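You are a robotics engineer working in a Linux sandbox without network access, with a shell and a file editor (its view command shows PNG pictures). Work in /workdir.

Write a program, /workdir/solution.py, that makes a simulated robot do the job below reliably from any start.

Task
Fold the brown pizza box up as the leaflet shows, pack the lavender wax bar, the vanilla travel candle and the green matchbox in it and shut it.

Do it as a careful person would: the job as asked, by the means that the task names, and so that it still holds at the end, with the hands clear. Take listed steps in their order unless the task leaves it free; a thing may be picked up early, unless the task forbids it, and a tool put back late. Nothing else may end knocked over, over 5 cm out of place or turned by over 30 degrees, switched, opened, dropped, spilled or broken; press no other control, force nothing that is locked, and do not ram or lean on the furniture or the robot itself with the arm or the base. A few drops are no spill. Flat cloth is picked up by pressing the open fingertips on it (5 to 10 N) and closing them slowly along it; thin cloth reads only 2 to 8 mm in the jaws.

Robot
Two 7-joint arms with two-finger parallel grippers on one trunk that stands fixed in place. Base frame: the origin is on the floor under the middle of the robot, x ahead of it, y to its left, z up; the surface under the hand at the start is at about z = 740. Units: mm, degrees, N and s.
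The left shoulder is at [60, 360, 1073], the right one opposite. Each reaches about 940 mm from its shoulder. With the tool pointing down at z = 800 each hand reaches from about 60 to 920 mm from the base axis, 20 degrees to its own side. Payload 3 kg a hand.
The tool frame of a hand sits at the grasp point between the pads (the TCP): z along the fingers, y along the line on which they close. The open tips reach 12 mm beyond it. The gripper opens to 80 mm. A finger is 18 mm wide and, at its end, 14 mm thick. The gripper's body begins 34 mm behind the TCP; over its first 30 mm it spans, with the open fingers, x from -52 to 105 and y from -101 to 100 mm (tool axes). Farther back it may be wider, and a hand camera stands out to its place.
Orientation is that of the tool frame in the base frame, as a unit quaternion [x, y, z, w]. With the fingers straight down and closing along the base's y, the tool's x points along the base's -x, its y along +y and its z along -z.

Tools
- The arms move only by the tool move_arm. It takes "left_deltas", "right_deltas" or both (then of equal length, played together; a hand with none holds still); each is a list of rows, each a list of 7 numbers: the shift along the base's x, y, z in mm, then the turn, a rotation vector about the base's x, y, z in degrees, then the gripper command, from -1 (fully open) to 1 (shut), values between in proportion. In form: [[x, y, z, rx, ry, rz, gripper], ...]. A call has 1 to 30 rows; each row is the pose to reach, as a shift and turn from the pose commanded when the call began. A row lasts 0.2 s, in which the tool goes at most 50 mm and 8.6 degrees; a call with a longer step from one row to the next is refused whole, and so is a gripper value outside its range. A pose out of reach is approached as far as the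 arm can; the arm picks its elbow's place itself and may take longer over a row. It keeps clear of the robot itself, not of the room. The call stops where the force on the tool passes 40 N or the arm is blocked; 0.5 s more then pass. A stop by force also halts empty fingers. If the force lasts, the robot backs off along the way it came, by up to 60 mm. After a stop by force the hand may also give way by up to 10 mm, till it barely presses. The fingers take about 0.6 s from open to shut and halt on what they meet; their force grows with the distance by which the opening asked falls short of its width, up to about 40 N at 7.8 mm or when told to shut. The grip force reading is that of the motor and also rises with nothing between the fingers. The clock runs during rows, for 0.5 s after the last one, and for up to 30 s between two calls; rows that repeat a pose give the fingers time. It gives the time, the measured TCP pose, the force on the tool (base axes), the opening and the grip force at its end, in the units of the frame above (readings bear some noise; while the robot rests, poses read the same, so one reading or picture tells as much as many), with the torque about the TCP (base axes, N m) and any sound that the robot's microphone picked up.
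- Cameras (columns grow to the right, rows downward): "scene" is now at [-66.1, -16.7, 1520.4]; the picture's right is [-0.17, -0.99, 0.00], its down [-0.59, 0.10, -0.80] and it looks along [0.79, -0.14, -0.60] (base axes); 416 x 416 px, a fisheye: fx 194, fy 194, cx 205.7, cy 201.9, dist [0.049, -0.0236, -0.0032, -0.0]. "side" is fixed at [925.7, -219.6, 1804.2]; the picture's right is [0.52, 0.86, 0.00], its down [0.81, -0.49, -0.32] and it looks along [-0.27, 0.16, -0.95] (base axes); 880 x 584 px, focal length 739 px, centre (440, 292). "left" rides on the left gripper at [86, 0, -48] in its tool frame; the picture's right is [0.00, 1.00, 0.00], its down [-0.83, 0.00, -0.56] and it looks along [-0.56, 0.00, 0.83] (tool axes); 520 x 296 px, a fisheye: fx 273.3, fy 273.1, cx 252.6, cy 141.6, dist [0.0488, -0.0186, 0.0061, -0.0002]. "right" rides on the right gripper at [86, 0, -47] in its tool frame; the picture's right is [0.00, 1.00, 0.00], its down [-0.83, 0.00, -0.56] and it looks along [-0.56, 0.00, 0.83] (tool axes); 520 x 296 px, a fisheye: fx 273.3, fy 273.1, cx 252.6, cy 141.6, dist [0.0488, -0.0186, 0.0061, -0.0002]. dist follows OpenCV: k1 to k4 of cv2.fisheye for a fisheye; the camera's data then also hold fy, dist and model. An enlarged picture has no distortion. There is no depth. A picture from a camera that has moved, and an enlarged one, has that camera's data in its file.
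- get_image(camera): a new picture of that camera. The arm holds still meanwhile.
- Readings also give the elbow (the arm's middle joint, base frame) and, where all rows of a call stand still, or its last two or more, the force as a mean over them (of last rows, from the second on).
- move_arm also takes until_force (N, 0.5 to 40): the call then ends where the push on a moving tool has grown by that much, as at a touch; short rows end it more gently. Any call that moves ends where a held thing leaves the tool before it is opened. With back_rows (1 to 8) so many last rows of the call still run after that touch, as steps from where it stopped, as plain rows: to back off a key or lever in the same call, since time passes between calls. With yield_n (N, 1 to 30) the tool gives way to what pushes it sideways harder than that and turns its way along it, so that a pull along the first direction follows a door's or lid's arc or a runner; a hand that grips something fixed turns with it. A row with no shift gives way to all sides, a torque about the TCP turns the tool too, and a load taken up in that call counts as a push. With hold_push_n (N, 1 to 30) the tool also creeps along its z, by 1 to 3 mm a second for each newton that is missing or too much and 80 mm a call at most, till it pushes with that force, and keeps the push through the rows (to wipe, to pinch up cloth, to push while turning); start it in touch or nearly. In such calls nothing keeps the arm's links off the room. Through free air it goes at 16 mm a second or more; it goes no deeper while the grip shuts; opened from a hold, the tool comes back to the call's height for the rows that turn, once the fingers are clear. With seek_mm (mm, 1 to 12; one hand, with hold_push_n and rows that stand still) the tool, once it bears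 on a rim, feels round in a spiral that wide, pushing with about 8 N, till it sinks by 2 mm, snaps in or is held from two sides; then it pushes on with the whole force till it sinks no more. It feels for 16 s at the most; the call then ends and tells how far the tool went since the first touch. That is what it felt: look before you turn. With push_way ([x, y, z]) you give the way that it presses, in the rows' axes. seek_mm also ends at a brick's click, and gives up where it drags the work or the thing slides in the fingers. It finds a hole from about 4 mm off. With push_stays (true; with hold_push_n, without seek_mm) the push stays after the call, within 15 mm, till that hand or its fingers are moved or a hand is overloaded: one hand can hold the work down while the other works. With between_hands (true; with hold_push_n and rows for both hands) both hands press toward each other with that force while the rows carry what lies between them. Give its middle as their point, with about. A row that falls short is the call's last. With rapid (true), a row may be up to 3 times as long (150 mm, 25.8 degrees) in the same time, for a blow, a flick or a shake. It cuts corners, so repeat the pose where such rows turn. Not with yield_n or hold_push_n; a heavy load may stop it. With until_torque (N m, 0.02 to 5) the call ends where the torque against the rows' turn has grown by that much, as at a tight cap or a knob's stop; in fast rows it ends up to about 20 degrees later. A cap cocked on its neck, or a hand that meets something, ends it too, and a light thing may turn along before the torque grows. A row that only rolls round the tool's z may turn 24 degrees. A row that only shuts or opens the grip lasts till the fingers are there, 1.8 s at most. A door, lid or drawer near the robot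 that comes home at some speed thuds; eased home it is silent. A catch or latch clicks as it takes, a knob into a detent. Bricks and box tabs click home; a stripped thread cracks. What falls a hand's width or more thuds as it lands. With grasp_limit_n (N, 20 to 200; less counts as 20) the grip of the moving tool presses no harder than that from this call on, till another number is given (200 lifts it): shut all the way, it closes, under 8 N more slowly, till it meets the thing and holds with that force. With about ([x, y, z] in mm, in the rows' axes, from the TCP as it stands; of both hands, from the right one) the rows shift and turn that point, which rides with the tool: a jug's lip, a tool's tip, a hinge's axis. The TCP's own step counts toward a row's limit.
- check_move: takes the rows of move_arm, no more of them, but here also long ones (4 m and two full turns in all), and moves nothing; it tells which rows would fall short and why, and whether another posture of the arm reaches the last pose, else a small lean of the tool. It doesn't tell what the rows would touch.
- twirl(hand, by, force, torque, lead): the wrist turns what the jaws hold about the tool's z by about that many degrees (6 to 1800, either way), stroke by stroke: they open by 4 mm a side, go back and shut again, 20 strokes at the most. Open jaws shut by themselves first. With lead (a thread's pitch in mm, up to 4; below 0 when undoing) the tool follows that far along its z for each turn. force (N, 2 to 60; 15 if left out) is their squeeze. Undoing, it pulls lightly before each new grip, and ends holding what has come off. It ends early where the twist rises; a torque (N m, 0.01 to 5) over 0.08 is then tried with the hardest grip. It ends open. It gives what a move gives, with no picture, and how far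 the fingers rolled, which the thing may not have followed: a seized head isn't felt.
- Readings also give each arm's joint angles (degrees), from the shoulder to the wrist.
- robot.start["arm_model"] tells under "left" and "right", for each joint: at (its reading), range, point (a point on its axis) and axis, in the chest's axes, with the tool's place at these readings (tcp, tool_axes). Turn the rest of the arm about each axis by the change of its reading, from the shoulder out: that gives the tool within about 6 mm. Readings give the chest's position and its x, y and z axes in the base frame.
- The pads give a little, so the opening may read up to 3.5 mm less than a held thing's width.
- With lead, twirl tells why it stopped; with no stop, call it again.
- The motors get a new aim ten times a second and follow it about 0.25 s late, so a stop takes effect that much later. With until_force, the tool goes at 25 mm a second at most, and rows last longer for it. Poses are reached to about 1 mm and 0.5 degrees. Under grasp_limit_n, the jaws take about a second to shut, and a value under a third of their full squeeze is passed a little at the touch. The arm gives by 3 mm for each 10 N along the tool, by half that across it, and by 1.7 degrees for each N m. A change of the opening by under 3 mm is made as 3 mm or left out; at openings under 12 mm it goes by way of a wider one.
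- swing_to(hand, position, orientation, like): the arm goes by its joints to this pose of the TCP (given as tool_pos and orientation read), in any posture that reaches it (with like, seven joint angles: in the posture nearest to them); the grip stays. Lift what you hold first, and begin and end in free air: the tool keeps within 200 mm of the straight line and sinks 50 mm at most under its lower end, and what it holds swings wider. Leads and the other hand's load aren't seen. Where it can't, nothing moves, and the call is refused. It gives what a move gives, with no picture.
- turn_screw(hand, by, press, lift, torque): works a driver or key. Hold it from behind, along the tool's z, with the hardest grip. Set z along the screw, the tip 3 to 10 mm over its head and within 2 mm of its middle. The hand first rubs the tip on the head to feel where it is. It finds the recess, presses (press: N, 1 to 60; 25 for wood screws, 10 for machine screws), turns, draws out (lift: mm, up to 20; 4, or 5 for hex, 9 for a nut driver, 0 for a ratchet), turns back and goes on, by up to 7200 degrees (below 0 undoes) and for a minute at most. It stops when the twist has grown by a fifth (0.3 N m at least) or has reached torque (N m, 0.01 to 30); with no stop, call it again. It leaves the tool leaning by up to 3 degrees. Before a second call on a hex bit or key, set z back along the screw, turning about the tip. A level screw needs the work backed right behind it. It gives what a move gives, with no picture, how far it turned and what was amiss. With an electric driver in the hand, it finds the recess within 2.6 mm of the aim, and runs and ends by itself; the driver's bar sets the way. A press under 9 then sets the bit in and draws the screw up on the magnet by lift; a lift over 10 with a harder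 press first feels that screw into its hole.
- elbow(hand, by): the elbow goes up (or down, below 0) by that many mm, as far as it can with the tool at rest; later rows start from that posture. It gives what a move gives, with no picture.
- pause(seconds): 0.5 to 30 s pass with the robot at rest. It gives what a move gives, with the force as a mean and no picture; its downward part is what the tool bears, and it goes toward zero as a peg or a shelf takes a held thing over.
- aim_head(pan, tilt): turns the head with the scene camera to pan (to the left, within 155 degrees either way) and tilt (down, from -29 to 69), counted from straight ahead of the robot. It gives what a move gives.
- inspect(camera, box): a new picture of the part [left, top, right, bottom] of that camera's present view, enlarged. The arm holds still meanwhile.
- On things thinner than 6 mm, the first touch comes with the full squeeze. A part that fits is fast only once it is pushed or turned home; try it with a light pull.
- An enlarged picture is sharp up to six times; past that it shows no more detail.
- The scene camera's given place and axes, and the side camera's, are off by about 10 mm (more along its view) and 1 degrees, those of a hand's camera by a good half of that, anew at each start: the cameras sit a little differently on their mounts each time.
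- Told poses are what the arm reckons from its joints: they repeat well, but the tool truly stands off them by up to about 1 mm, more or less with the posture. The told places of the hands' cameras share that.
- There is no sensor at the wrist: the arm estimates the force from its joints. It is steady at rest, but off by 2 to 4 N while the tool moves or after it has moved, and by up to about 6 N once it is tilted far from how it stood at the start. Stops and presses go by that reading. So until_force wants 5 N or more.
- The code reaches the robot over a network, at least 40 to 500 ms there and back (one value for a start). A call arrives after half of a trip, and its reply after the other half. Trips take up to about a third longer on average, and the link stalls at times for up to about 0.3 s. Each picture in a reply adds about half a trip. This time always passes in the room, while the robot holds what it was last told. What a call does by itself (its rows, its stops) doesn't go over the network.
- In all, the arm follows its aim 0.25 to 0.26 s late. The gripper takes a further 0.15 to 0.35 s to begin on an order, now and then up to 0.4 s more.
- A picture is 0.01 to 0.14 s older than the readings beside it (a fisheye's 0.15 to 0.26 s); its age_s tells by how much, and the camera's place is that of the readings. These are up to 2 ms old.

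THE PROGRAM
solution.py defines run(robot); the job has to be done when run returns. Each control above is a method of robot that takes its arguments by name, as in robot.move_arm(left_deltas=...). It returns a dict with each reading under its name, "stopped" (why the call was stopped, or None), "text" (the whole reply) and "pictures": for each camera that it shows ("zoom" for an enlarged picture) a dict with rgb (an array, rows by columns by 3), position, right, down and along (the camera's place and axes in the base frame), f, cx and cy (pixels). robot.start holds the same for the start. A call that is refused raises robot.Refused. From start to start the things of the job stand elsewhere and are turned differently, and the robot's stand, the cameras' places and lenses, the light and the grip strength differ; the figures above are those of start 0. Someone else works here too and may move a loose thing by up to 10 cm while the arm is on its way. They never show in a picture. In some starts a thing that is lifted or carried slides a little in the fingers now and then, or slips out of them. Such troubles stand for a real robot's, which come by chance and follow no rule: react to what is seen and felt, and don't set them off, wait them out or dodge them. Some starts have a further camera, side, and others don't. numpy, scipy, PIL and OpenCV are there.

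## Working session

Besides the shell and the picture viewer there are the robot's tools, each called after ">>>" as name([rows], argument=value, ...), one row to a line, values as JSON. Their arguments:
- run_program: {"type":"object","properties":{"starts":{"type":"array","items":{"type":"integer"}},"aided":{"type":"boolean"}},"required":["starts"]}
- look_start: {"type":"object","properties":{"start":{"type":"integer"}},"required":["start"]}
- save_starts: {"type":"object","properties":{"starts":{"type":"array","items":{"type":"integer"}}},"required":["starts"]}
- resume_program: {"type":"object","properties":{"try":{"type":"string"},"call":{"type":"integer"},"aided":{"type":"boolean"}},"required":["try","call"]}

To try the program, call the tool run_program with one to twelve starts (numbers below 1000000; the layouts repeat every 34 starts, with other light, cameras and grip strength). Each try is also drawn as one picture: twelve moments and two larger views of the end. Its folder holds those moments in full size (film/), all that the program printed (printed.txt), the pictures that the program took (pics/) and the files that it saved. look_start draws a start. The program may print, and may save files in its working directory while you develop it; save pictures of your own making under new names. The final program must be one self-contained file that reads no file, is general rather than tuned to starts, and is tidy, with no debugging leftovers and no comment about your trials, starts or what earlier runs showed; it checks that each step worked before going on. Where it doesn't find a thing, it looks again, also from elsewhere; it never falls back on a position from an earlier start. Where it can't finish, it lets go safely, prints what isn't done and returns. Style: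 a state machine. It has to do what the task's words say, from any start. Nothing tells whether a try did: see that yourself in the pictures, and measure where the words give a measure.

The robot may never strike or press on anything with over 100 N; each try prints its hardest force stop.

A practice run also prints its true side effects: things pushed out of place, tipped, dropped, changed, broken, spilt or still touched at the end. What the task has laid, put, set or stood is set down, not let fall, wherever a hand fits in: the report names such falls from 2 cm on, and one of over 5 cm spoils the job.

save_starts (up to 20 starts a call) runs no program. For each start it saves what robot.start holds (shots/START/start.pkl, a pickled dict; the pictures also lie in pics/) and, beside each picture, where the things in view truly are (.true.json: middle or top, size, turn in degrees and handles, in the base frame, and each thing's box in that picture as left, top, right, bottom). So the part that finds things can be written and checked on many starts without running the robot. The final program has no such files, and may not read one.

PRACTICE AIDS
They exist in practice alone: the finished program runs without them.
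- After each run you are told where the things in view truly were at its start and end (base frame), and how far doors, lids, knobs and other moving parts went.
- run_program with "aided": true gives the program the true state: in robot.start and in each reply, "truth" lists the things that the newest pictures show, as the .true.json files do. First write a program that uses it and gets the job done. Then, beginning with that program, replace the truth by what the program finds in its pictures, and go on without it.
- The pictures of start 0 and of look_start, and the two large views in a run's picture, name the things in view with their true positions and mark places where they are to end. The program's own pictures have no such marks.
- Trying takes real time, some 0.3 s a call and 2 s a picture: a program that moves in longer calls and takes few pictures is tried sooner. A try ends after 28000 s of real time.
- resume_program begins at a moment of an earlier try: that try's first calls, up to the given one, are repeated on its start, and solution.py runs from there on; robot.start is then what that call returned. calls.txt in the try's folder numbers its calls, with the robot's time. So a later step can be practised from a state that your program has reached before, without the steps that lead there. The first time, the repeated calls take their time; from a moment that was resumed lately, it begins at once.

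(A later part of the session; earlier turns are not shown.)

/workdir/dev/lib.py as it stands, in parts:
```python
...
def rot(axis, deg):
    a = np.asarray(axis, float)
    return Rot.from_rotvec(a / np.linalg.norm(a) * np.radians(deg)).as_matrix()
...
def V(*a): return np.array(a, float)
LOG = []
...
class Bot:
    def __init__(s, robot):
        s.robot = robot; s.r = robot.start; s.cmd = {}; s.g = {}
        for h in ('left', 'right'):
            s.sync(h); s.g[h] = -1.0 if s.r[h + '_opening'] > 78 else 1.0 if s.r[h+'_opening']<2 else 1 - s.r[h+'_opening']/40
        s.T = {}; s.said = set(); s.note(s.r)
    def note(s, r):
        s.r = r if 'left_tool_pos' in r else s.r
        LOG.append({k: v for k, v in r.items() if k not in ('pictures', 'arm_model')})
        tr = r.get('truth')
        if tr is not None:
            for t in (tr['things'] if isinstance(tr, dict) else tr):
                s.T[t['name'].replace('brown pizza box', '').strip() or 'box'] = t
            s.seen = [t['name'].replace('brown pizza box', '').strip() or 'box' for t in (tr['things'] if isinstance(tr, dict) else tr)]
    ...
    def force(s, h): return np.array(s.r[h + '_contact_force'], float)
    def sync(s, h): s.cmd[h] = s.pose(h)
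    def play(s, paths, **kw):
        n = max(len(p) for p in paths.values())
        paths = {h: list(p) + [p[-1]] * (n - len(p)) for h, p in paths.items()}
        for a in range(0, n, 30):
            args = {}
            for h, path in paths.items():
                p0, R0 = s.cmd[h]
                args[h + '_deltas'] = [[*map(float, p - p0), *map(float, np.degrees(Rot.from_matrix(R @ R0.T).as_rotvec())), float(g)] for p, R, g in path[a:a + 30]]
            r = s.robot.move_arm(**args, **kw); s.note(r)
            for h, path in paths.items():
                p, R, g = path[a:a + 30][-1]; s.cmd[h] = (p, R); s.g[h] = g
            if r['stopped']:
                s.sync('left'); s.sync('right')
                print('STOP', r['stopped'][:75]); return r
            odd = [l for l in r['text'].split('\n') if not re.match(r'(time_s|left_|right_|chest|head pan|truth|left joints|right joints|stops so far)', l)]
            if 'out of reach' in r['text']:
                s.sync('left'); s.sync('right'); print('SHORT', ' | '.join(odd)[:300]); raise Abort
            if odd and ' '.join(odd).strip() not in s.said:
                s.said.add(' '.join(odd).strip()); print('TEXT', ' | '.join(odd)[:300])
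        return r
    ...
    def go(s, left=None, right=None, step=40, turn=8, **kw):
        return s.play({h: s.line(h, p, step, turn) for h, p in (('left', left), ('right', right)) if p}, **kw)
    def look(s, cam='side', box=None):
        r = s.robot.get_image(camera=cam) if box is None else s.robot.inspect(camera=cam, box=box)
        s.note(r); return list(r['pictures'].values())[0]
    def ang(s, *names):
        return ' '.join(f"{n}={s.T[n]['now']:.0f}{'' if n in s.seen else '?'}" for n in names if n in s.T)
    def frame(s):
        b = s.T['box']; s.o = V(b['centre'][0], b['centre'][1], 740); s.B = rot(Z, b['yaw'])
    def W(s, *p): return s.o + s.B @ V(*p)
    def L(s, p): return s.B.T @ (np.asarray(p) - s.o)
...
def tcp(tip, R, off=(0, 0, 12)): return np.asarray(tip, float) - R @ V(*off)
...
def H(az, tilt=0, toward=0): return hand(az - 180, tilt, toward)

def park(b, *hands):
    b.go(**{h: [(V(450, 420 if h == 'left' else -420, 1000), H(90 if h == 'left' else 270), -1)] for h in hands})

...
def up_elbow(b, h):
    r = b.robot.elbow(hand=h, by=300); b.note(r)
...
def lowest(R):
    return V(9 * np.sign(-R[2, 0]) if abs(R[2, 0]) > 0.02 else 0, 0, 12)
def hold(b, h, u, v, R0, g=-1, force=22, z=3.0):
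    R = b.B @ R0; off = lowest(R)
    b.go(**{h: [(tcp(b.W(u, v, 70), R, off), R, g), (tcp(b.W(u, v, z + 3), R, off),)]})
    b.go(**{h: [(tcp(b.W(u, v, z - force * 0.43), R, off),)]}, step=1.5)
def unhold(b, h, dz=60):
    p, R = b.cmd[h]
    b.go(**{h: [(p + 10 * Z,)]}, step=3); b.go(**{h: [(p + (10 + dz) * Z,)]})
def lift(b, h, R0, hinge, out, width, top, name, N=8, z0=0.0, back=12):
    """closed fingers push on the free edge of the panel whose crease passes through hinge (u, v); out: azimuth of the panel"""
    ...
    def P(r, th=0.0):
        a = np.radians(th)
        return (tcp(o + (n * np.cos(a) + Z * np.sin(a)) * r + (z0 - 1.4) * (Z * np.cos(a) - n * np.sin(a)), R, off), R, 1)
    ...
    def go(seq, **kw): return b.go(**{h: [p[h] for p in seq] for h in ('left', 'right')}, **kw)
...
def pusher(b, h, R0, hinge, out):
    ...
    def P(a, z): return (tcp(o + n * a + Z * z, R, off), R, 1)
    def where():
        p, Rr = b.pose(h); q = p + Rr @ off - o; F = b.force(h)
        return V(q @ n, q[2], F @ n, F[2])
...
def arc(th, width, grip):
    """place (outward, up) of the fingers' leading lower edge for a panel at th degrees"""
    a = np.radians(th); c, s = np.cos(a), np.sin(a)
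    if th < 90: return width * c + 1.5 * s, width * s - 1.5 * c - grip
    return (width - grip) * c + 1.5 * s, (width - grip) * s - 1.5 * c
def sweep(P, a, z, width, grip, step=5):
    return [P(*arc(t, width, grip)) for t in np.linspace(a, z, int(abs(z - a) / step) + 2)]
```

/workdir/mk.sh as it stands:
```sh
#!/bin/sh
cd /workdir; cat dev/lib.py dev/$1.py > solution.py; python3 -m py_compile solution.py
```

```bash
cd /workdir; sed -i "s/print('STOP', r\['stopped'\]\[:75\]); return r/s.stops += 1\n                if not s.quiet: print('STOP', r['stopped'][:75])\n                if s.strict: raise Abort\n                return r/; s/s.said = set();/s.said = set(); s.stops = 0; s.quiet = False; s.strict = True;/" dev/lib.py
cat > dev/e13.py <<'EOF'
def main(robot):
    b = Bot(robot); b.frame(); park(b, 'left', 'right'); b.quiet = True; b.strict = False
    h = 'right'; rng = np.random.default_rng(1)
    for name, R0, g in (('lean open', H(270, 15, 270), -1), ('up open', H(270), -1), ('lean shut', H(270, 15, 270), 1)):
        R = b.B @ R0; off = lowest(R)
        b.go(right=[(tcp(b.W(0, -20, 60), R, off), R, g)])
        for method in (0.5, 1.5, 4, 'push'):
            out = []
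            for k in range(8):
                u, v = rng.uniform(-20, 20), rng.uniform(-50, 20)
                b.go(right=[(tcp(b.W(u, v, 12), R, off), R, g), (tcp(b.W(u, v, 5.5), R, off),)], step=12)
                if method == 'push':
                    r = b.go(right=[b.cmd[h]] * 12, hold_push_n=20, push_way=[0, 0, -1])
                    if k == 0: print([l for l in r['text'].split('\n') if not re.match(r'(time_s|left_|right_|chest|head pan|truth)', l)])
                    b.sync(h)
                else:
                    r = b.go(right=[(tcp(b.W(u, v, -6), R, off),)], step=method)
                out.append('X' + re.search(r'row (\d+)', r['stopped']).group(1) if r['stopped'] else f"{b.force(h)[2]:.0f}")
                b.go(right=[(tcp(b.W(u, v, 12), R, off),)], step=6)
            print(name, method, ' '.join(out))
EOF
./mk.sh e13
```

```text
(no output)
```

>>> run_program(starts=[28], aided=true)

```text
start 28: the program ran to its end; ended at 525 s after 292 calls; force stops 2, the hardest at 42 N; side effects: order box is still touched; picture: runs/028_start28/film.png
truly, at the start (base frame, mm): brown pizza box middle [598.0, 5.0, 741.0], turned 0.0 degrees; lavender wax bar middle [671.0, -320.0, 749.0], turned -143.0 degrees; brown pizza box inside top [598.0, 7.0, 743.0], turned 0.0 degrees; vanilla travel candle middle [507.0, -354.0, 751.0], turned -128.0 degrees; green matchbox middle [715.0, -224.0, 748.0], turned -108.0 degrees; brown pizza box left side middle [493.0, 4.0, 741.0], turned to 0.0 degrees (shut 90.0, open 0.0); brown pizza box left back ear middle [492.0, 114.0, 741.0], turned to 0.0 degrees (shut 90.0, open 0.0); brown pizza box back wall middle [598.0, 116.0, 741.0], turned to -0.0 degrees (shut 90.0,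 open 0.0); brown pizza box left front ear middle [493.0, -108.0, 741.0], turned to -0.0 degrees (shut 90.0, open 0.0); brown pizza box left lid wing middle [501.0, 224.0, 741.0], turned to 0.0 degrees (shut 90.0, open 0.0); brown pizza box front wall middle [599.0, -106.0, 741.0], turned to -0.0 degrees (shut 90.0, open 0.0); brown pizza box lid middle [597.0, 221.0, 741.0], turned to 0.0 degrees (shut 90.0, open 0.0); brown pizza box wall top middle [599.0, -133.0, 741.0], turned to -0.0 degrees (shut 90.0, open 0.0); brown pizza box right side middle [704.0, 6.0, 741.0], turned to 0.0 degrees (shut 90.0, open 0.0); brown pizza box right back ear middle [703.0, 116.0, 741.0], turned to 0.0 degrees (shut 90.0, open 0.0); brown pizza box inner wall middle [599.0, -160.0, 741.0], turned to 0.0 degrees (shut 90.0, open 0.0)
truly, at the end (base frame, mm): brown pizza box middle [658.0, 39.0, 741.0], turned 3.0 degrees; lavender wax bar middle [671.0, -320.0, 749.0], turned -143.0 degrees; brown pizza box inside top [658.0, 41.0, 743.0], turned 3.0 degrees; vanilla travel candle middle [507.0, -354.0, 751.0], turned -128.0 degrees; green matchbox middle [715.0, -224.0, 748.0], turned -109.0 degrees; brown pizza box left side middle [552.0, 34.0, 742.0], turned to 0.1 degrees (shut 90.0, open 0.0); brown pizza box front wall middle [664.0, -71.0, 742.0], turned to 0.0 degrees (shut 90.0, open 0.0); brown pizza box left front ear middle [558.0, -78.0, 742.0], turned to 0.1 degrees (shut 90.0, open 0.0); brown pizza box wall top middle [665.0, -98.0, 742.0], turned to 0.0 degrees (shut 90.0, open 0.0); brown pizza box inner wall middle [667.0, -125.0, 742.0], turned to 0.0 degrees (shut 90.0, open 0.0); brown pizza box back wall middle [652.0, 150.0, 741.0], turned to 0.0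 degrees (shut 90.0, open 0.0); brown pizza box left back ear middle [547.0, 144.0, 742.0], turned to 0.2 degrees (shut 90.0, open 0.0); brown pizza box right side middle [763.0, 45.0, 742.0], turned to 0.1 degrees (shut 90.0, open 0.0); brown pizza box right front ear middle [769.0, -67.0, 742.0], turned to 0.1 degrees (shut 90.0, open 0.0); brown pizza box right back ear middle [757.0, 155.0, 742.0], turned to 0.3 degrees (shut 90.0, open 0.0); brown pizza box lid middle [646.0, 255.0, 742.0], turned to -0.0 degrees (shut 90.0, open 0.0)
truly, parts that move: brown pizza box left side turns from 90 (shut) to 0 (open) degrees: 0 at the start, 0 to 0.2 on the way, 0.1 at the end; brown pizza box left back ear turns from 90 (shut) to 0 (open) degrees: 0 at the start, 0 to 0.3 on the way, 0.2 at the end; brown pizza box back wall turns from 90 (shut) to 0 (open) degrees: -0 at the start, -0 to 0.1 on the way, 0 at the end; brown pizza box left front ear turns from 90 (shut) to 0 (open) degrees: -0 at the start, -0 to 0.1 on the way, 0.1 at the end; brown pizza box left lid wing turns from 90 (shut) to 0 (open) degrees: 0 at the start, 0 to 0.1 on the way, 0 at the end; brown pizza box front wall turns from 90 (shut) to 0 (open) degrees: -0 at the start, -0 to 0.1 on the way, 0 at the end; brown pizza box lid turns from 90 (shut) to 0 (open) degrees: 0 at the start, -0.1 to 0 on the way, -0 at the end; brown pizza box wall top turns from 90 (shut) to 0 (open) degrees: -0 at the start, -0 to -0 on the way, 0 at the end
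lean open 0.5 18 18 20 19 21 19 18 21
lean open 1.5 20 20 19 17 17 18 19 19
lean open 4 17 16 19 18 17 19 19 20
["right joints allow a turn about the tool's z of: [220.0, -180.0]"]
lean open push 19 18 22 20 20 21 21 20
up open 0.5 37 37 35 36 36 38 36 34
up open 1.5 37 36 37 36 36 37 37 X8
up open 4 19 20 20 19 20 21 20 22
["right joints allow a turn about the tool's z of: [210.0, -180.0]", 'stops so far: 1, the hardest at 42 N']
up open push 19 19 20 19 19 19 18 20
lean shut 0.5 X23 22 21 20 20 21 21 23
lean shut 1.5 20 21 21 20 21 19 20 21
lean shut 4 20 21 20 19 20 20 20 20
["right joints allow a turn about the tool's z of: [220.0, -180.0]", 'stops so far: 2, the hardest at 42 N']
lean shut push 20 19 20 19 21 19 20 21
```

```bash
cd /workdir; ls; cat dev/lib.py
```

```text
__pycache__
dev
mk.sh
pics
runs
shots
solution.py
start0
tools_cam.py
tools_geo.py
tools_kin.py
tools_log.py
tools_mont.py
tools_sum.py
v
import numpy as np, cv2, pickle, re
from scipy.spatial.transform import Rotation as Rot
from PIL import Image
np.set_printoptions(precision=1, suppress=True, linewidth=200)
def rot(axis, deg):
    a = np.asarray(axis, float)
    return Rot.from_rotvec(a / np.linalg.norm(a) * np.radians(deg)).as_matrix()
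X, Y, Z = np.eye(3)
DOWN = np.diag([-1., 1., -1.])
def V(*a): return np.array(a, float)
LOG = []
class Abort(Exception): pass
class Bot:
    def __init__(s, robot):
        s.robot = robot; s.r = robot.start; s.cmd = {}; s.g = {}
        for h in ('left', 'right'):
            s.sync(h); s.g[h] = -1.0 if s.r[h + '_opening'] > 78 else 1.0 if s.r[h+'_opening']<2 else 1 - s.r[h+'_opening']/40
        s.T = {}; s.said = set(); s.stops = 0; s.quiet = False; s.strict = True; s.note(s.r)
    def note(s, r):
        s.r = r if 'left_tool_pos' in r else s.r
        LOG.append({k: v for k, v in r.items() if k not in ('pictures', 'arm_model')})
        tr = r.get('truth')
        if tr is not None:
            for t in (tr['things'] if isinstance(tr, dict) else tr):
                s.T[t['name'].replace('brown pizza box', '').strip() or 'box'] = t
            s.seen = [t['name'].replace('brown pizza box', '').strip() or 'box' for t in (tr['things'] if isinstance(tr, dict) else tr)]
    def pose(s, h):
        return np.array(s.r[h + '_tool_pos'], float), Rot.from_quat(s.r[h + '_orientation']).as_matrix()
    def force(s, h): return np.array(s.r[h + '_contact_force'], float)
    def sync(s, h): s.cmd[h] = s.pose(h)
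    def play(s, paths, **kw):
        n = max(len(p) for p in paths.values())
        paths = {h: list(p) + [p[-1]] * (n - len(p)) for h, p in paths.items()}
        for a in range(0, n, 30):
            args = {}
            for h, path in paths.items():
                p0, R0 = s.cmd[h]
                args[h + '_deltas'] = [[*map(float, p - p0), *map(float, np.degrees(Rot.from_matrix(R @ R0.T).as_rotvec())), float(g)] for p, R, g in path[a:a + 30]]
            r = s.robot.move_arm(**args, **kw); s.note(r)
            for h, path in paths.items():
                p, R, g = path[a:a + 30][-1]; s.cmd[h] = (p, R); s.g[h] = g
            if r['stopped']:
                s.sync('left'); s.sync('right')
                s.stops += 1
                if not s.quiet: print('STOP', r['stopped'][:75])
                if s.strict: raise Abort
                return r
            odd = [l for l in r['text'].split('\n') if not re.match(r'(time_s|left_|right_|chest|head pan|truth|left joints|right joints|stops so far)', l)]
            if 'out of reach' in r['text']:
                s.sync('left'); s.sync('right'); print('SHORT', ' | '.join(odd)[:300]); raise Abort
            if odd and ' '.join(odd).strip() not in s.said:
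                s.said.add(' '.join(odd).strip()); print('TEXT', ' | '.join(odd)[:300])
        return r
    def line(s, h, pts, step=40, turn=8):
        p0, R0 = s.cmd[h]; g = s.g[h]; out = []
        for pt in pts:
            p = np.asarray(pt[0], float); R = pt[1] if len(pt) > 1 and pt[1] is not None else R0
            g = pt[2] if len(pt) > 2 else g
            w = Rot.from_matrix(R @ R0.T).as_rotvec()
            n = max(1, int(np.ceil(max(np.linalg.norm(p - p0) / step, np.degrees(np.linalg.norm(w)) / turn))))
            for i in range(1, n + 1):
                out.append((p0 + (p - p0) * i / n, Rot.from_rotvec(w * i / n).as_matrix() @ R0, g))
            p0, R0 = p, R
        return out
    def go(s, left=None, right=None, step=40, turn=8, **kw):
        return s.play({h: s.line(h, p, step, turn) for h, p in (('left', left), ('right', right)) if p}, **kw)
    def look(s, cam='side', box=None):
        r = s.robot.get_image(camera=cam) if box is None else s.robot.inspect(camera=cam, box=box)
        s.note(r); return list(r['pictures'].values())[0]
    def ang(s, *names):
        return ' '.join(f"{n}={s.T[n]['now']:.0f}{'' if n in s.seen else '?'}" for n in names if n in s.T)
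    def frame(s):
        b = s.T['box']; s.o = V(b['centre'][0], b['centre'][1], 740); s.B = rot(Z, b['yaw'])
    def W(s, *p): return s.o + s.B @ V(*p)
    def L(s, p): return s.B.T @ (np.asarray(p) - s.o)
def hand(yaw=0, tilt=0, toward=0):
    """fingers down, camera toward azimuth 180+yaw; the body leans by tilt toward azimuth 'toward'"""
    a = np.radians(toward)
    return rot([-np.sin(a), np.cos(a), 0], tilt) @ rot(Z, yaw) @ DOWN
def tcp(tip, R, off=(0, 0, 12)): return np.asarray(tip, float) - R @ V(*off)
def tipz(b, h):
    p, R = b.pose(h); return b.L(p + R @ V(0, 0, 12))
def show(b, tag, *names):
    t = b.T['box']
    print(tag, 'L', tipz(b, 'left'), b.B.T @ b.force('left'), 'R', tipz(b, 'right'), b.B.T @ b.force('right'), b.L(t['centre']), t['yaw'], t['tilt'], b.ang(*names))
def H(az, tilt=0, toward=0): return hand(az - 180, tilt, toward)

def park(b, *hands):
    b.go(**{h: [(V(450, 420 if h == 'left' else -420, 1000), H(90 if h == 'left' else 270), -1)] for h in hands})

def check(b, **paths):
    args = {}
    for h, path in paths.items():
        p0, R0 = b.cmd[h]
        args[h + '_deltas'] = [[*map(float, q[0] - p0), *map(float, np.degrees(Rot.from_matrix(q[1] @ R0.T).as_rotvec())), float(b.g[h])] for q in path]
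    return b.robot.check_move(**args)

def run(robot):
    try: main(robot)
    except Abort: print('aborted')
    finally: pickle.dump(LOG, open('log.pkl', 'wb'))
def up_elbow(b, h):
    r = b.robot.elbow(hand=h, by=300); b.note(r)
def D(az): return V(np.cos(np.radians(az)), np.sin(np.radians(az)), 0)
def lowest(R):
    return V(9 * np.sign(-R[2, 0]) if abs(R[2, 0]) > 0.02 else 0, 0, 12)
def hold(b, h, u, v, R0, g=-1, force=22, z=3.0):
    R = b.B @ R0; off = lowest(R)
    b.go(**{h: [(tcp(b.W(u, v, 70), R, off), R, g), (tcp(b.W(u, v, z + 3), R, off),)]})
    b.go(**{h: [(tcp(b.W(u, v, z - force * 0.43), R, off),)]}, step=1.5)
def unhold(b, h, dz=60):
    p, R = b.cmd[h]
    b.go(**{h: [(p + 10 * Z,)]}, step=3); b.go(**{h: [(p + (10 + dz) * Z,)]})
def lift(b, h, R0, hinge, out, width, top, name, N=8, z0=0.0, back=12):
    """closed fingers push on the free edge of the panel whose crease passes through hinge (u, v); out: azimuth of the panel"""
    R = b.B @ R0; n = b.B @ D(out); o = b.W(hinge[0], hinge[1], 1.4)
    off = lowest(R); t = R.T @ -n
    if abs(t[1]) > 0.7: off[1] = 14 * np.sign(t[1])
    else: off[0] = 9 * np.sign(t[0])
    def P(r, th=0.0):
        a = np.radians(th)
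        return (tcp(o + (n * np.cos(a) + Z * np.sin(a)) * r + (z0 - 1.4) * (Z * np.cos(a) - n * np.sin(a)), R, off), R, 1)
    side = D(90 if h == 'left' else 270) * 40
    b.go(**{h: [(P(width + 7)[0] + 60 * Z + side, R, 1), (P(width + 7)[0] + 25 * Z,), (P(width + 6)[0] + 5 * Z,)]})
    b.go(**{h: [P(width + 4)]}, step=2)
    f0 = b.force(h) @ n
    r = width - 1
    for i in range(8):
        b.go(**{h: [P(r)]}, step=1.5)
        f = b.force(h) @ n
        if f >= N - 0.7: break
        r -= np.clip((N - f) * 0.5, 0.7, 3)
    msg = f'{name}: r {r:.1f} f {f:.1f}'
    last = 0
    for th in list(np.arange(10, top - 4, 12)) + [top]:
        k = int(np.ceil((th - last) / 3)); r2 = r - np.clip((N - f) * 0.45, -1, 2.5) - (1.0 if last < 20 else 0.3)
        b.go(**{h: [P(q, a) for q, a in zip(np.linspace(r, r2, k + 1)[1:], np.linspace(last, th, k + 1)[1:])]}); last = th; r = r2
        F = b.force(h); a = np.radians(th); f = F @ (n * np.cos(a) + Z * np.sin(a))
        msg += f" | {th:.0f}: {b.T[name]['now']:.0f} r{r:.0f} {f:.0f},{F @ (Z * np.cos(a) - n * np.sin(a)):.0f}"
    b.go(**{h: [P(r, a) for a in np.linspace(top, top - 20, 5)[1:]] + [P(width + 8, top - 20)]}, step=4)
    b.go(**{h: [(b.cmd[h][0] + 25 * Z + side,)]})
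    print(msg, '| rest', b.T[name]['now'], b.L(b.T['box']['centre'])[:2], b.T['box']['yaw'])
def radial(b, az, hinge, out, th, r, g, lean=None):
    """pose with the fingers pointing down a panel at th degrees, their tips r from its crease"""
    n = b.B @ D(out); a = np.radians(th); R = b.B @ H(az, 90 - (th if lean is None else lean), out)
    return (tcp(b.W(hinge[0], hinge[1], 1.4) + (n * np.cos(a) + Z * np.sin(a)) * r, R), R, g)

def drag(b, goal, yaw, force=11, pts=((10, -40), (20, 200))):
    b.frame(); o0 = b.o.copy(); a0 = b.T['box']['yaw']; o1 = V(goal[0], goal[1], 740)
    hands = (('right', pts[0], H(270, 15, 270)), ('left', pts[1], H(90, 10, 90)))
    def poses(t, z):
        B = rot(Z, a0 + (yaw - a0) * t); o = o0 + (o1 - o0) * t
        return {h: (tcp(o + B @ V(*q, z), B @ R0, lowest(R0)), B @ R0, 1) for h, q, R0 in hands}
    def go(seq, **kw): return b.go(**{h: [p[h] for p in seq] for h in ('left', 'right')}, **kw)
    go([poses(0, 80), poses(0, 7)]); z = 3 - 0.43 * force
    go([poses(0, z)], step=1.5); show(b, 'press')
    n = int(max(np.linalg.norm(o1 - o0), abs(yaw - a0) * 3) / 8) + 1
    go([poses(t, z) for t in np.linspace(0, 1, n + 1)[1:]]); show(b, 'dragged')
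    go([poses(1, 8)], step=3); go([poses(1, 80)])
    print('drag error', V(*b.T['box']['centre'][:2]) - goal, b.T['box']['yaw'] - yaw); b.frame()
def pusher(b, h, R0, hinge, out):
    R = b.B @ R0; n = b.B @ D(out); o = b.W(hinge[0], hinge[1], 1.4)
    off = lowest(R); t = R.T @ -n
    if abs(t[1]) > 0.7: off[1] = 14 * np.sign(t[1])
    else: off[0] = 9 * np.sign(t[0])
    def P(a, z): return (tcp(o + n * a + Z * z, R, off), R, 1)
    def where():
        p, Rr = b.pose(h); q = p + Rr @ off - o; F = b.force(h)
        return V(q @ n, q[2], F @ n, F[2])
    return P, where
def arc(th, width, grip):
    """place (outward, up) of the fingers' leading lower edge for a panel at th degrees"""
    a = np.radians(th); c, s = np.cos(a), np.sin(a)
    if th < 90: return width * c + 1.5 * s, width * s - 1.5 * c - grip
    return (width - grip) * c + 1.5 * s, (width - grip) * s - 1.5 * c
def sweep(P, a, z, width, grip, step=5):
    return [P(*arc(t, width, grip)) for t in np.linspace(a, z, int(abs(z - a) / step) + 2)]
```

```bash
cd /workdir; cat dev/e12.py; cat tools_log.py; cat mk.sh; ls runs | tail -5; ls runs/028_start28
```

```text
def main(robot):
    b = Bot(robot); b.frame(); park(b, 'left', 'right')
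    drag(b, (540, 110), 0); b.go(left=[(b.W(0, 300, 100),)])
    RH = H(270, 15, 270); RP = H(90, 15, 90)
    hold(b, 'right', 0, -55, RH, force=24)
    b.go(left=[(b.W(-140, 200, 80), b.B @ RP, 1)])
    lift(b, 'left', RP, (-81.5, 55), 180, 48.1, 52, 'left side', z0=-0.5)
    b.go(left=[(b.W(-130, 200, 100),)]); up_elbow(b, 'left')
    b.go(left=[(b.W(140, 200, 100),)])
    lift(b, 'left', RP, (81.5, 55), 0, 48.1, 52, 'right side', z0=0.6)
    b.go(left=[(b.W(120, 160, 100),)]); up_elbow(b, 'left')
    unhold(b, 'right'); b.frame(); hold(b, 'right', 0, -168, RH, force=24)
    for name, s, out, tops in (('right side', 1, 0, ((100, 0), (100, 25), (135, 0), (160, 0), (175, 0))), ('left side', -1, 180, ((175, 0),))):
        b.frame(); P, where = pusher(b, 'left', RP, (81.5 * s, -50), out)
        th = b.T[name]['now']; a, z = arc(th, 48.1, 9)
        b.go(left=[(b.W(s * 140, 60, 100), b.B @ RP), P(a + 8, 70), P(a + 8, z)])
        for top, wait in tops:
            b.go(left=sweep(P, th, top, 48.1, 9))
            msg = f"{name} {top}: {b.T[name]['now']} {where()} box {b.L(b.T['box']['centre'])} {b.T['box']['yaw']} {b.T['box']['tilt']}"
            if wait: b.note(robot.pause(seconds=wait)); msg += f" later {b.T[name]['now']} {where()}"
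            th = 0.6 * (b.T[name]['now'] - 15) - 14
            b.go(left=sweep(P, top, th, 48.1, 9, 8))
            print(msg, 'rest', b.ang(name, name.replace('side', 'front ear'), name.replace('side', 'back ear')))
        b.go(left=[(b.cmd['left'][0] + 50 * Z,), (b.W(s * 100, 150, 110),)]); up_elbow(b, 'left')
    unhold(b, 'right'); park(b, 'left', 'right')
    b.note(robot.pause(seconds=20)); b.look('side'); print(b.ang('left side', 'right side'))
import pickle, sys, glob, numpy as np
from scipy.spatial.transform import Rotation as Rot
np.set_printoptions(precision=1,suppress=True,linewidth=220)
d=sorted(glob.glob(f'runs/{int(sys.argv[1]):03d}_*'))[0]
L=pickle.load(open(d+'/log.pkl','rb'))
a,b=int(sys.argv[2]),int(sys.argv[3]); hs=sys.argv[4].split(',') if len(sys.argv)>4 else ['left','right']
for i in range(a,min(b,len(L))):
    r=L[i]; s=f"{i} {r['time_s']:.1f}"
    for h in hs:
        if h+'_tool_pos' in r:
            R=Rot.from_quat(r[h+'_orientation']).as_matrix(); p=np.array(r[h+'_tool_pos'])+R[:,2]*12
            s+=f" {h[0]} {p} F{np.array(r[h+'_contact_force'])} w{r[h+'_opening']}"
        else:
            t=[t for t in r.get('truth',[]) if t['name'].endswith(h)]
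            if t: s+=f" {h}={t[0].get('now', (t[0]['centre'],t[0].get('yaw')))}"
    print(s,(r.get('stopped') or '')[:60])
#!/bin/sh
cd /workdir; cat dev/lib.py dev/$1.py > solution.py; python3 -m py_compile solution.py
024_start28
025_start28
026_start28
027_start28
028_start28
calls.txt
film
film.png
log.pkl
pics
printed.txt
solution.py
```

```bash
cd /workdir; ls v | head -60; ls shots/28 shots/28/pics; cat runs/027_start28/printed.txt | head -40
```

```text
a.png
b.png
shots/28:
pics
start.pkl

shots/28/pics:
000_left.json
000_left.png
000_left.true.json
000_right.json
000_right.png
000_right.true.json
000_scene.json
000_scene.png
000_scene.true.json
000_side.json
000_side.png
000_side.true.json
press L [ 19.6 191.    4.9] [-3.9  2.1 11.4] R [  9.9 -31.    5.5] [-2.2 -0.9  8. ] [0. 0. 1.] 0.0 0 
STOP stopped in row 7 (right hand): the force on the tool passed its limit at 40
dragged L [  3.7 222.8   5. ] [ 0.6 -0.7  3.2] R [-5.5  1.8  5.5] [-1.6  0.7  3.4] [-12.  30.   1.] 1.0 0 
drag error [ 46. -72.] 1.0
STOP stopped in row 3 (right hand): the force on the tool passed its limit at 40
left side: r 43.8 f 8.4 | 10: 0 r43 1,3 | 22: 1 r39 -1,1 | 34: 1 r37 -1,-1 | 46: 1 r34 0,-0 | 52: 1 r31 1,-1 | rest 1.2 [ 4.  -0.1] 1.0
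STOP stopped in row 6 (left hand): the force on the tool passed its limit at 40 
right side: r 27.4 f 3.4 | 10: -0 r24 0,-1 | 22: -0 r21 2,1 | 34: -0 r18 1,-1 | 46: -0 r15 0,-1 | 52: -0 r12 2,-1 | rest 0.0 [-17.1  -4.7] 3.0
STOP stopped in row 9 (left hand): the force on the tool passed its limit at 40 
STOP stopped in row 17 (left hand): the force on the tool passed its limit at 44
right side 100: 0.6 [-5.1 38.5  0.2 -0.1] box [-4.  -0.8  2. ] 4.0 0 rest right side=1 right front ear=0 right back ear=0
STOP stopped in row 2 (left hand): the force on the tool passed its limit at 46 
STOP stopped in row 18 (left hand): the force on the tool passed its limit at 49
right side 100: 0.6 [49.6 -0.9 -0.5  5.7] box [-4.  -0.8  2. ] 4.0 0 later 0.6 [49.7 -1.  -0.4  5.5] rest right side=1 right front ear=0 right back ear=0
STOP stopped in row 2 (left hand): the force on the tool passed its limit at 46 
STOP stopped in row 20 (left hand): the force on the tool passed its limit at 40
right side 135: 0.5 [49.6 -0.8  0.7  5.1] box [-23.3  -5.8   1. ] 9.0 0 rest right side=0 right front ear=0 right back ear=0
STOP stopped in row 2 (left hand): the force on the tool passed its limit at 44 
STOP stopped in row 23 (left hand): the force on the tool passed its limit at 40
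right side 160: 0.5 [49.8 -0.7  0.7  5.4] box [-23.3  -5.8   2. ] 9.0 0 rest right side=1 right front ear=0 right back ear=0
STOP stopped in row 3 (left hand): the force on the tool passed its limit at 44 
STOP stopped in row 28 (left hand): the force on the tool passed its limit at 44
right side 175: 0.7 [48.9 -0.9  0.9  4.8] box [-35.6 -10.2   1. ] 11.0 0 rest right side=0 right front ear=0 right back ear=0
left side 175: 0.9 [-38.4   4.2  -0.9   1.3] box [1.2 0.7 2. ] 14.0 0 rest left side=-13 left front ear=-0 left back ear=0
left side=-1? right side=0?
```

View /workdir/start0/pics/000_side.png

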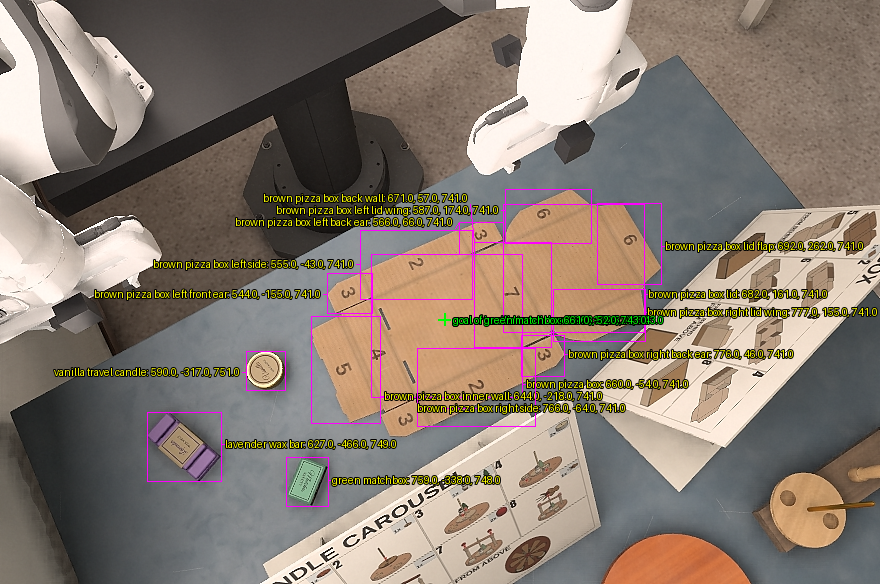

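```bash
cd /workdir; cat >> dev/lib.py <<'EOF'

def retry(b, fn, n=4):
    for i in range(n):
        try: return fn()
        except Abort:
            b.strict = False
            for h in ('left', 'right'):
                p, R = b.cmd[h]
                if p[2] < 860: b.go(**{h: [(V(p[0], p[1], 860),)]})
            b.strict = True; b.frame()
    raise Abort
def drag2(b, goal, yaw, force=10, pts=((10, -40), (20, 200))):
    for it in range(5):
        b.frame(); o0 = b.o.copy(); a0 = b.T['box']['yaw']; o1 = V(goal[0], goal[1], 740)
        if np.linalg.norm(o1 - o0) < 8 and abs(a0 - yaw) < 2.5: return
        hands = (('right', pts[0], H(270, 15, 270)), ('left', pts[1], H(90, 10, 90)))
        def poses(t, z):
            B = rot(Z, a0 + (yaw - a0) * t); o = o0 + (o1 - o0) * t
            return {h: (tcp(o + B @ V(*q, z), B @ R0, lowest(R0)), B @ R0, 1) for h, q, R0 in hands}
        def go(seq, **kw): return b.go(**{h: [p[h] for p in seq] for h in ('left', 'right')}, **kw)
        b.strict = False
        go([poses(0, 40), poses(0, 7)]); z = 3 - 0.43 * force
        go([poses(0, z)], step=1.5)
        n = int(max(np.linalg.norm(o1 - o0), abs(yaw - a0) * 3) / 8) + 1
        go([poses(t, z) for t in np.linspace(0, 1.08, n + 1)[1:]])
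        b.go(**{h: [(b.cmd[h][0] + 10 * Z,)] for h in ('left', 'right')}, step=3)
        b.go(**{h: [(b.cmd[h][0] + 30 * Z,)] for h in ('left', 'right')})
        b.strict = True
        print('drag error', V(*b.T['box']['centre'][:2]) - goal, b.T['box']['yaw'] - yaw); b.frame()
EOF
cat > dev/e14.py <<'EOF'
def main(robot):
    b = Bot(robot); b.frame(); print(b.o); park(b, 'left', 'right')
    drag2(b, (560, 110), 0); b.go(left=[(b.W(0, 300, 100),)], right=[(b.W(0, -60, 100),)])
    RH = H(270, 15, 270); RP = H(90, 15, 90)
    def first(name, s, out, z0):
        b.go(left=[(b.W(140 * s, 200, 100), b.B @ RP, 1)]); up_elbow(b, 'left')
        hold(b, 'right', 0, -55, RH, force=24); b.frame()
        lift(b, 'left', RP, (81.5 * s, 55), out, 48.1, 52, name, z0=z0)
        b.go(left=[(b.W(130 * s, 200, 100),)]); up_elbow(b, 'left'); unhold(b, 'right')
        if b.T[name]['now'] < 12: raise Abort
    retry(b, lambda: first('left side', -1, 180, 0.0))
    retry(b, lambda: first('right side', 1, 0, 0.6))
    print('calls', len(LOG))
    b.frame(); hold(b, 'right', 0, -168, RH, force=24)
    for name, s, out, tops in (('right side', 1, 0, ((100, 0), (100, 25), (135, 0), (160, 0), (175, 0))), ('left side', -1, 180, ((175, 0),))):
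        b.frame(); P, where = pusher(b, 'left', RP, (81.5 * s, -50), out)
        th = b.T[name]['now']; a, z = arc(th, 48.1, 9)
        b.go(left=[(b.W(s * 140, 60, 100), b.B @ RP), P(a + 8, 70), P(a + 8, z)])
        for top, wait in tops:
            b.go(left=sweep(P, th, top, 48.1, 9))
            msg = f"{name} {top}: {b.T[name]['now']} {where()} box {b.L(b.T['box']['centre'])} {b.T['box']['yaw']} {b.T['box']['tilt']}"
            if wait: b.note(robot.pause(seconds=wait)); msg += f" later {b.T[name]['now']} {where()}"
            th = 0.6 * (b.T[name]['now'] - 15) - 14
            b.go(left=sweep(P, top, th, 48.1, 9, 8))
            print(msg, 'rest', b.ang(name, name.replace('side', 'front ear'), name.replace('side', 'back ear')))
        b.go(left=[(b.cmd['left'][0] + 50 * Z,), (b.W(s * 100, 150, 110),)]); up_elbow(b, 'left')
    unhold(b, 'right'); park(b, 'left', 'right')
    b.note(robot.pause(seconds=20)); b.look('side'); print(b.ang('left side', 'right side'))
EOF
./mk.sh e14
```

```text
(no output)
```

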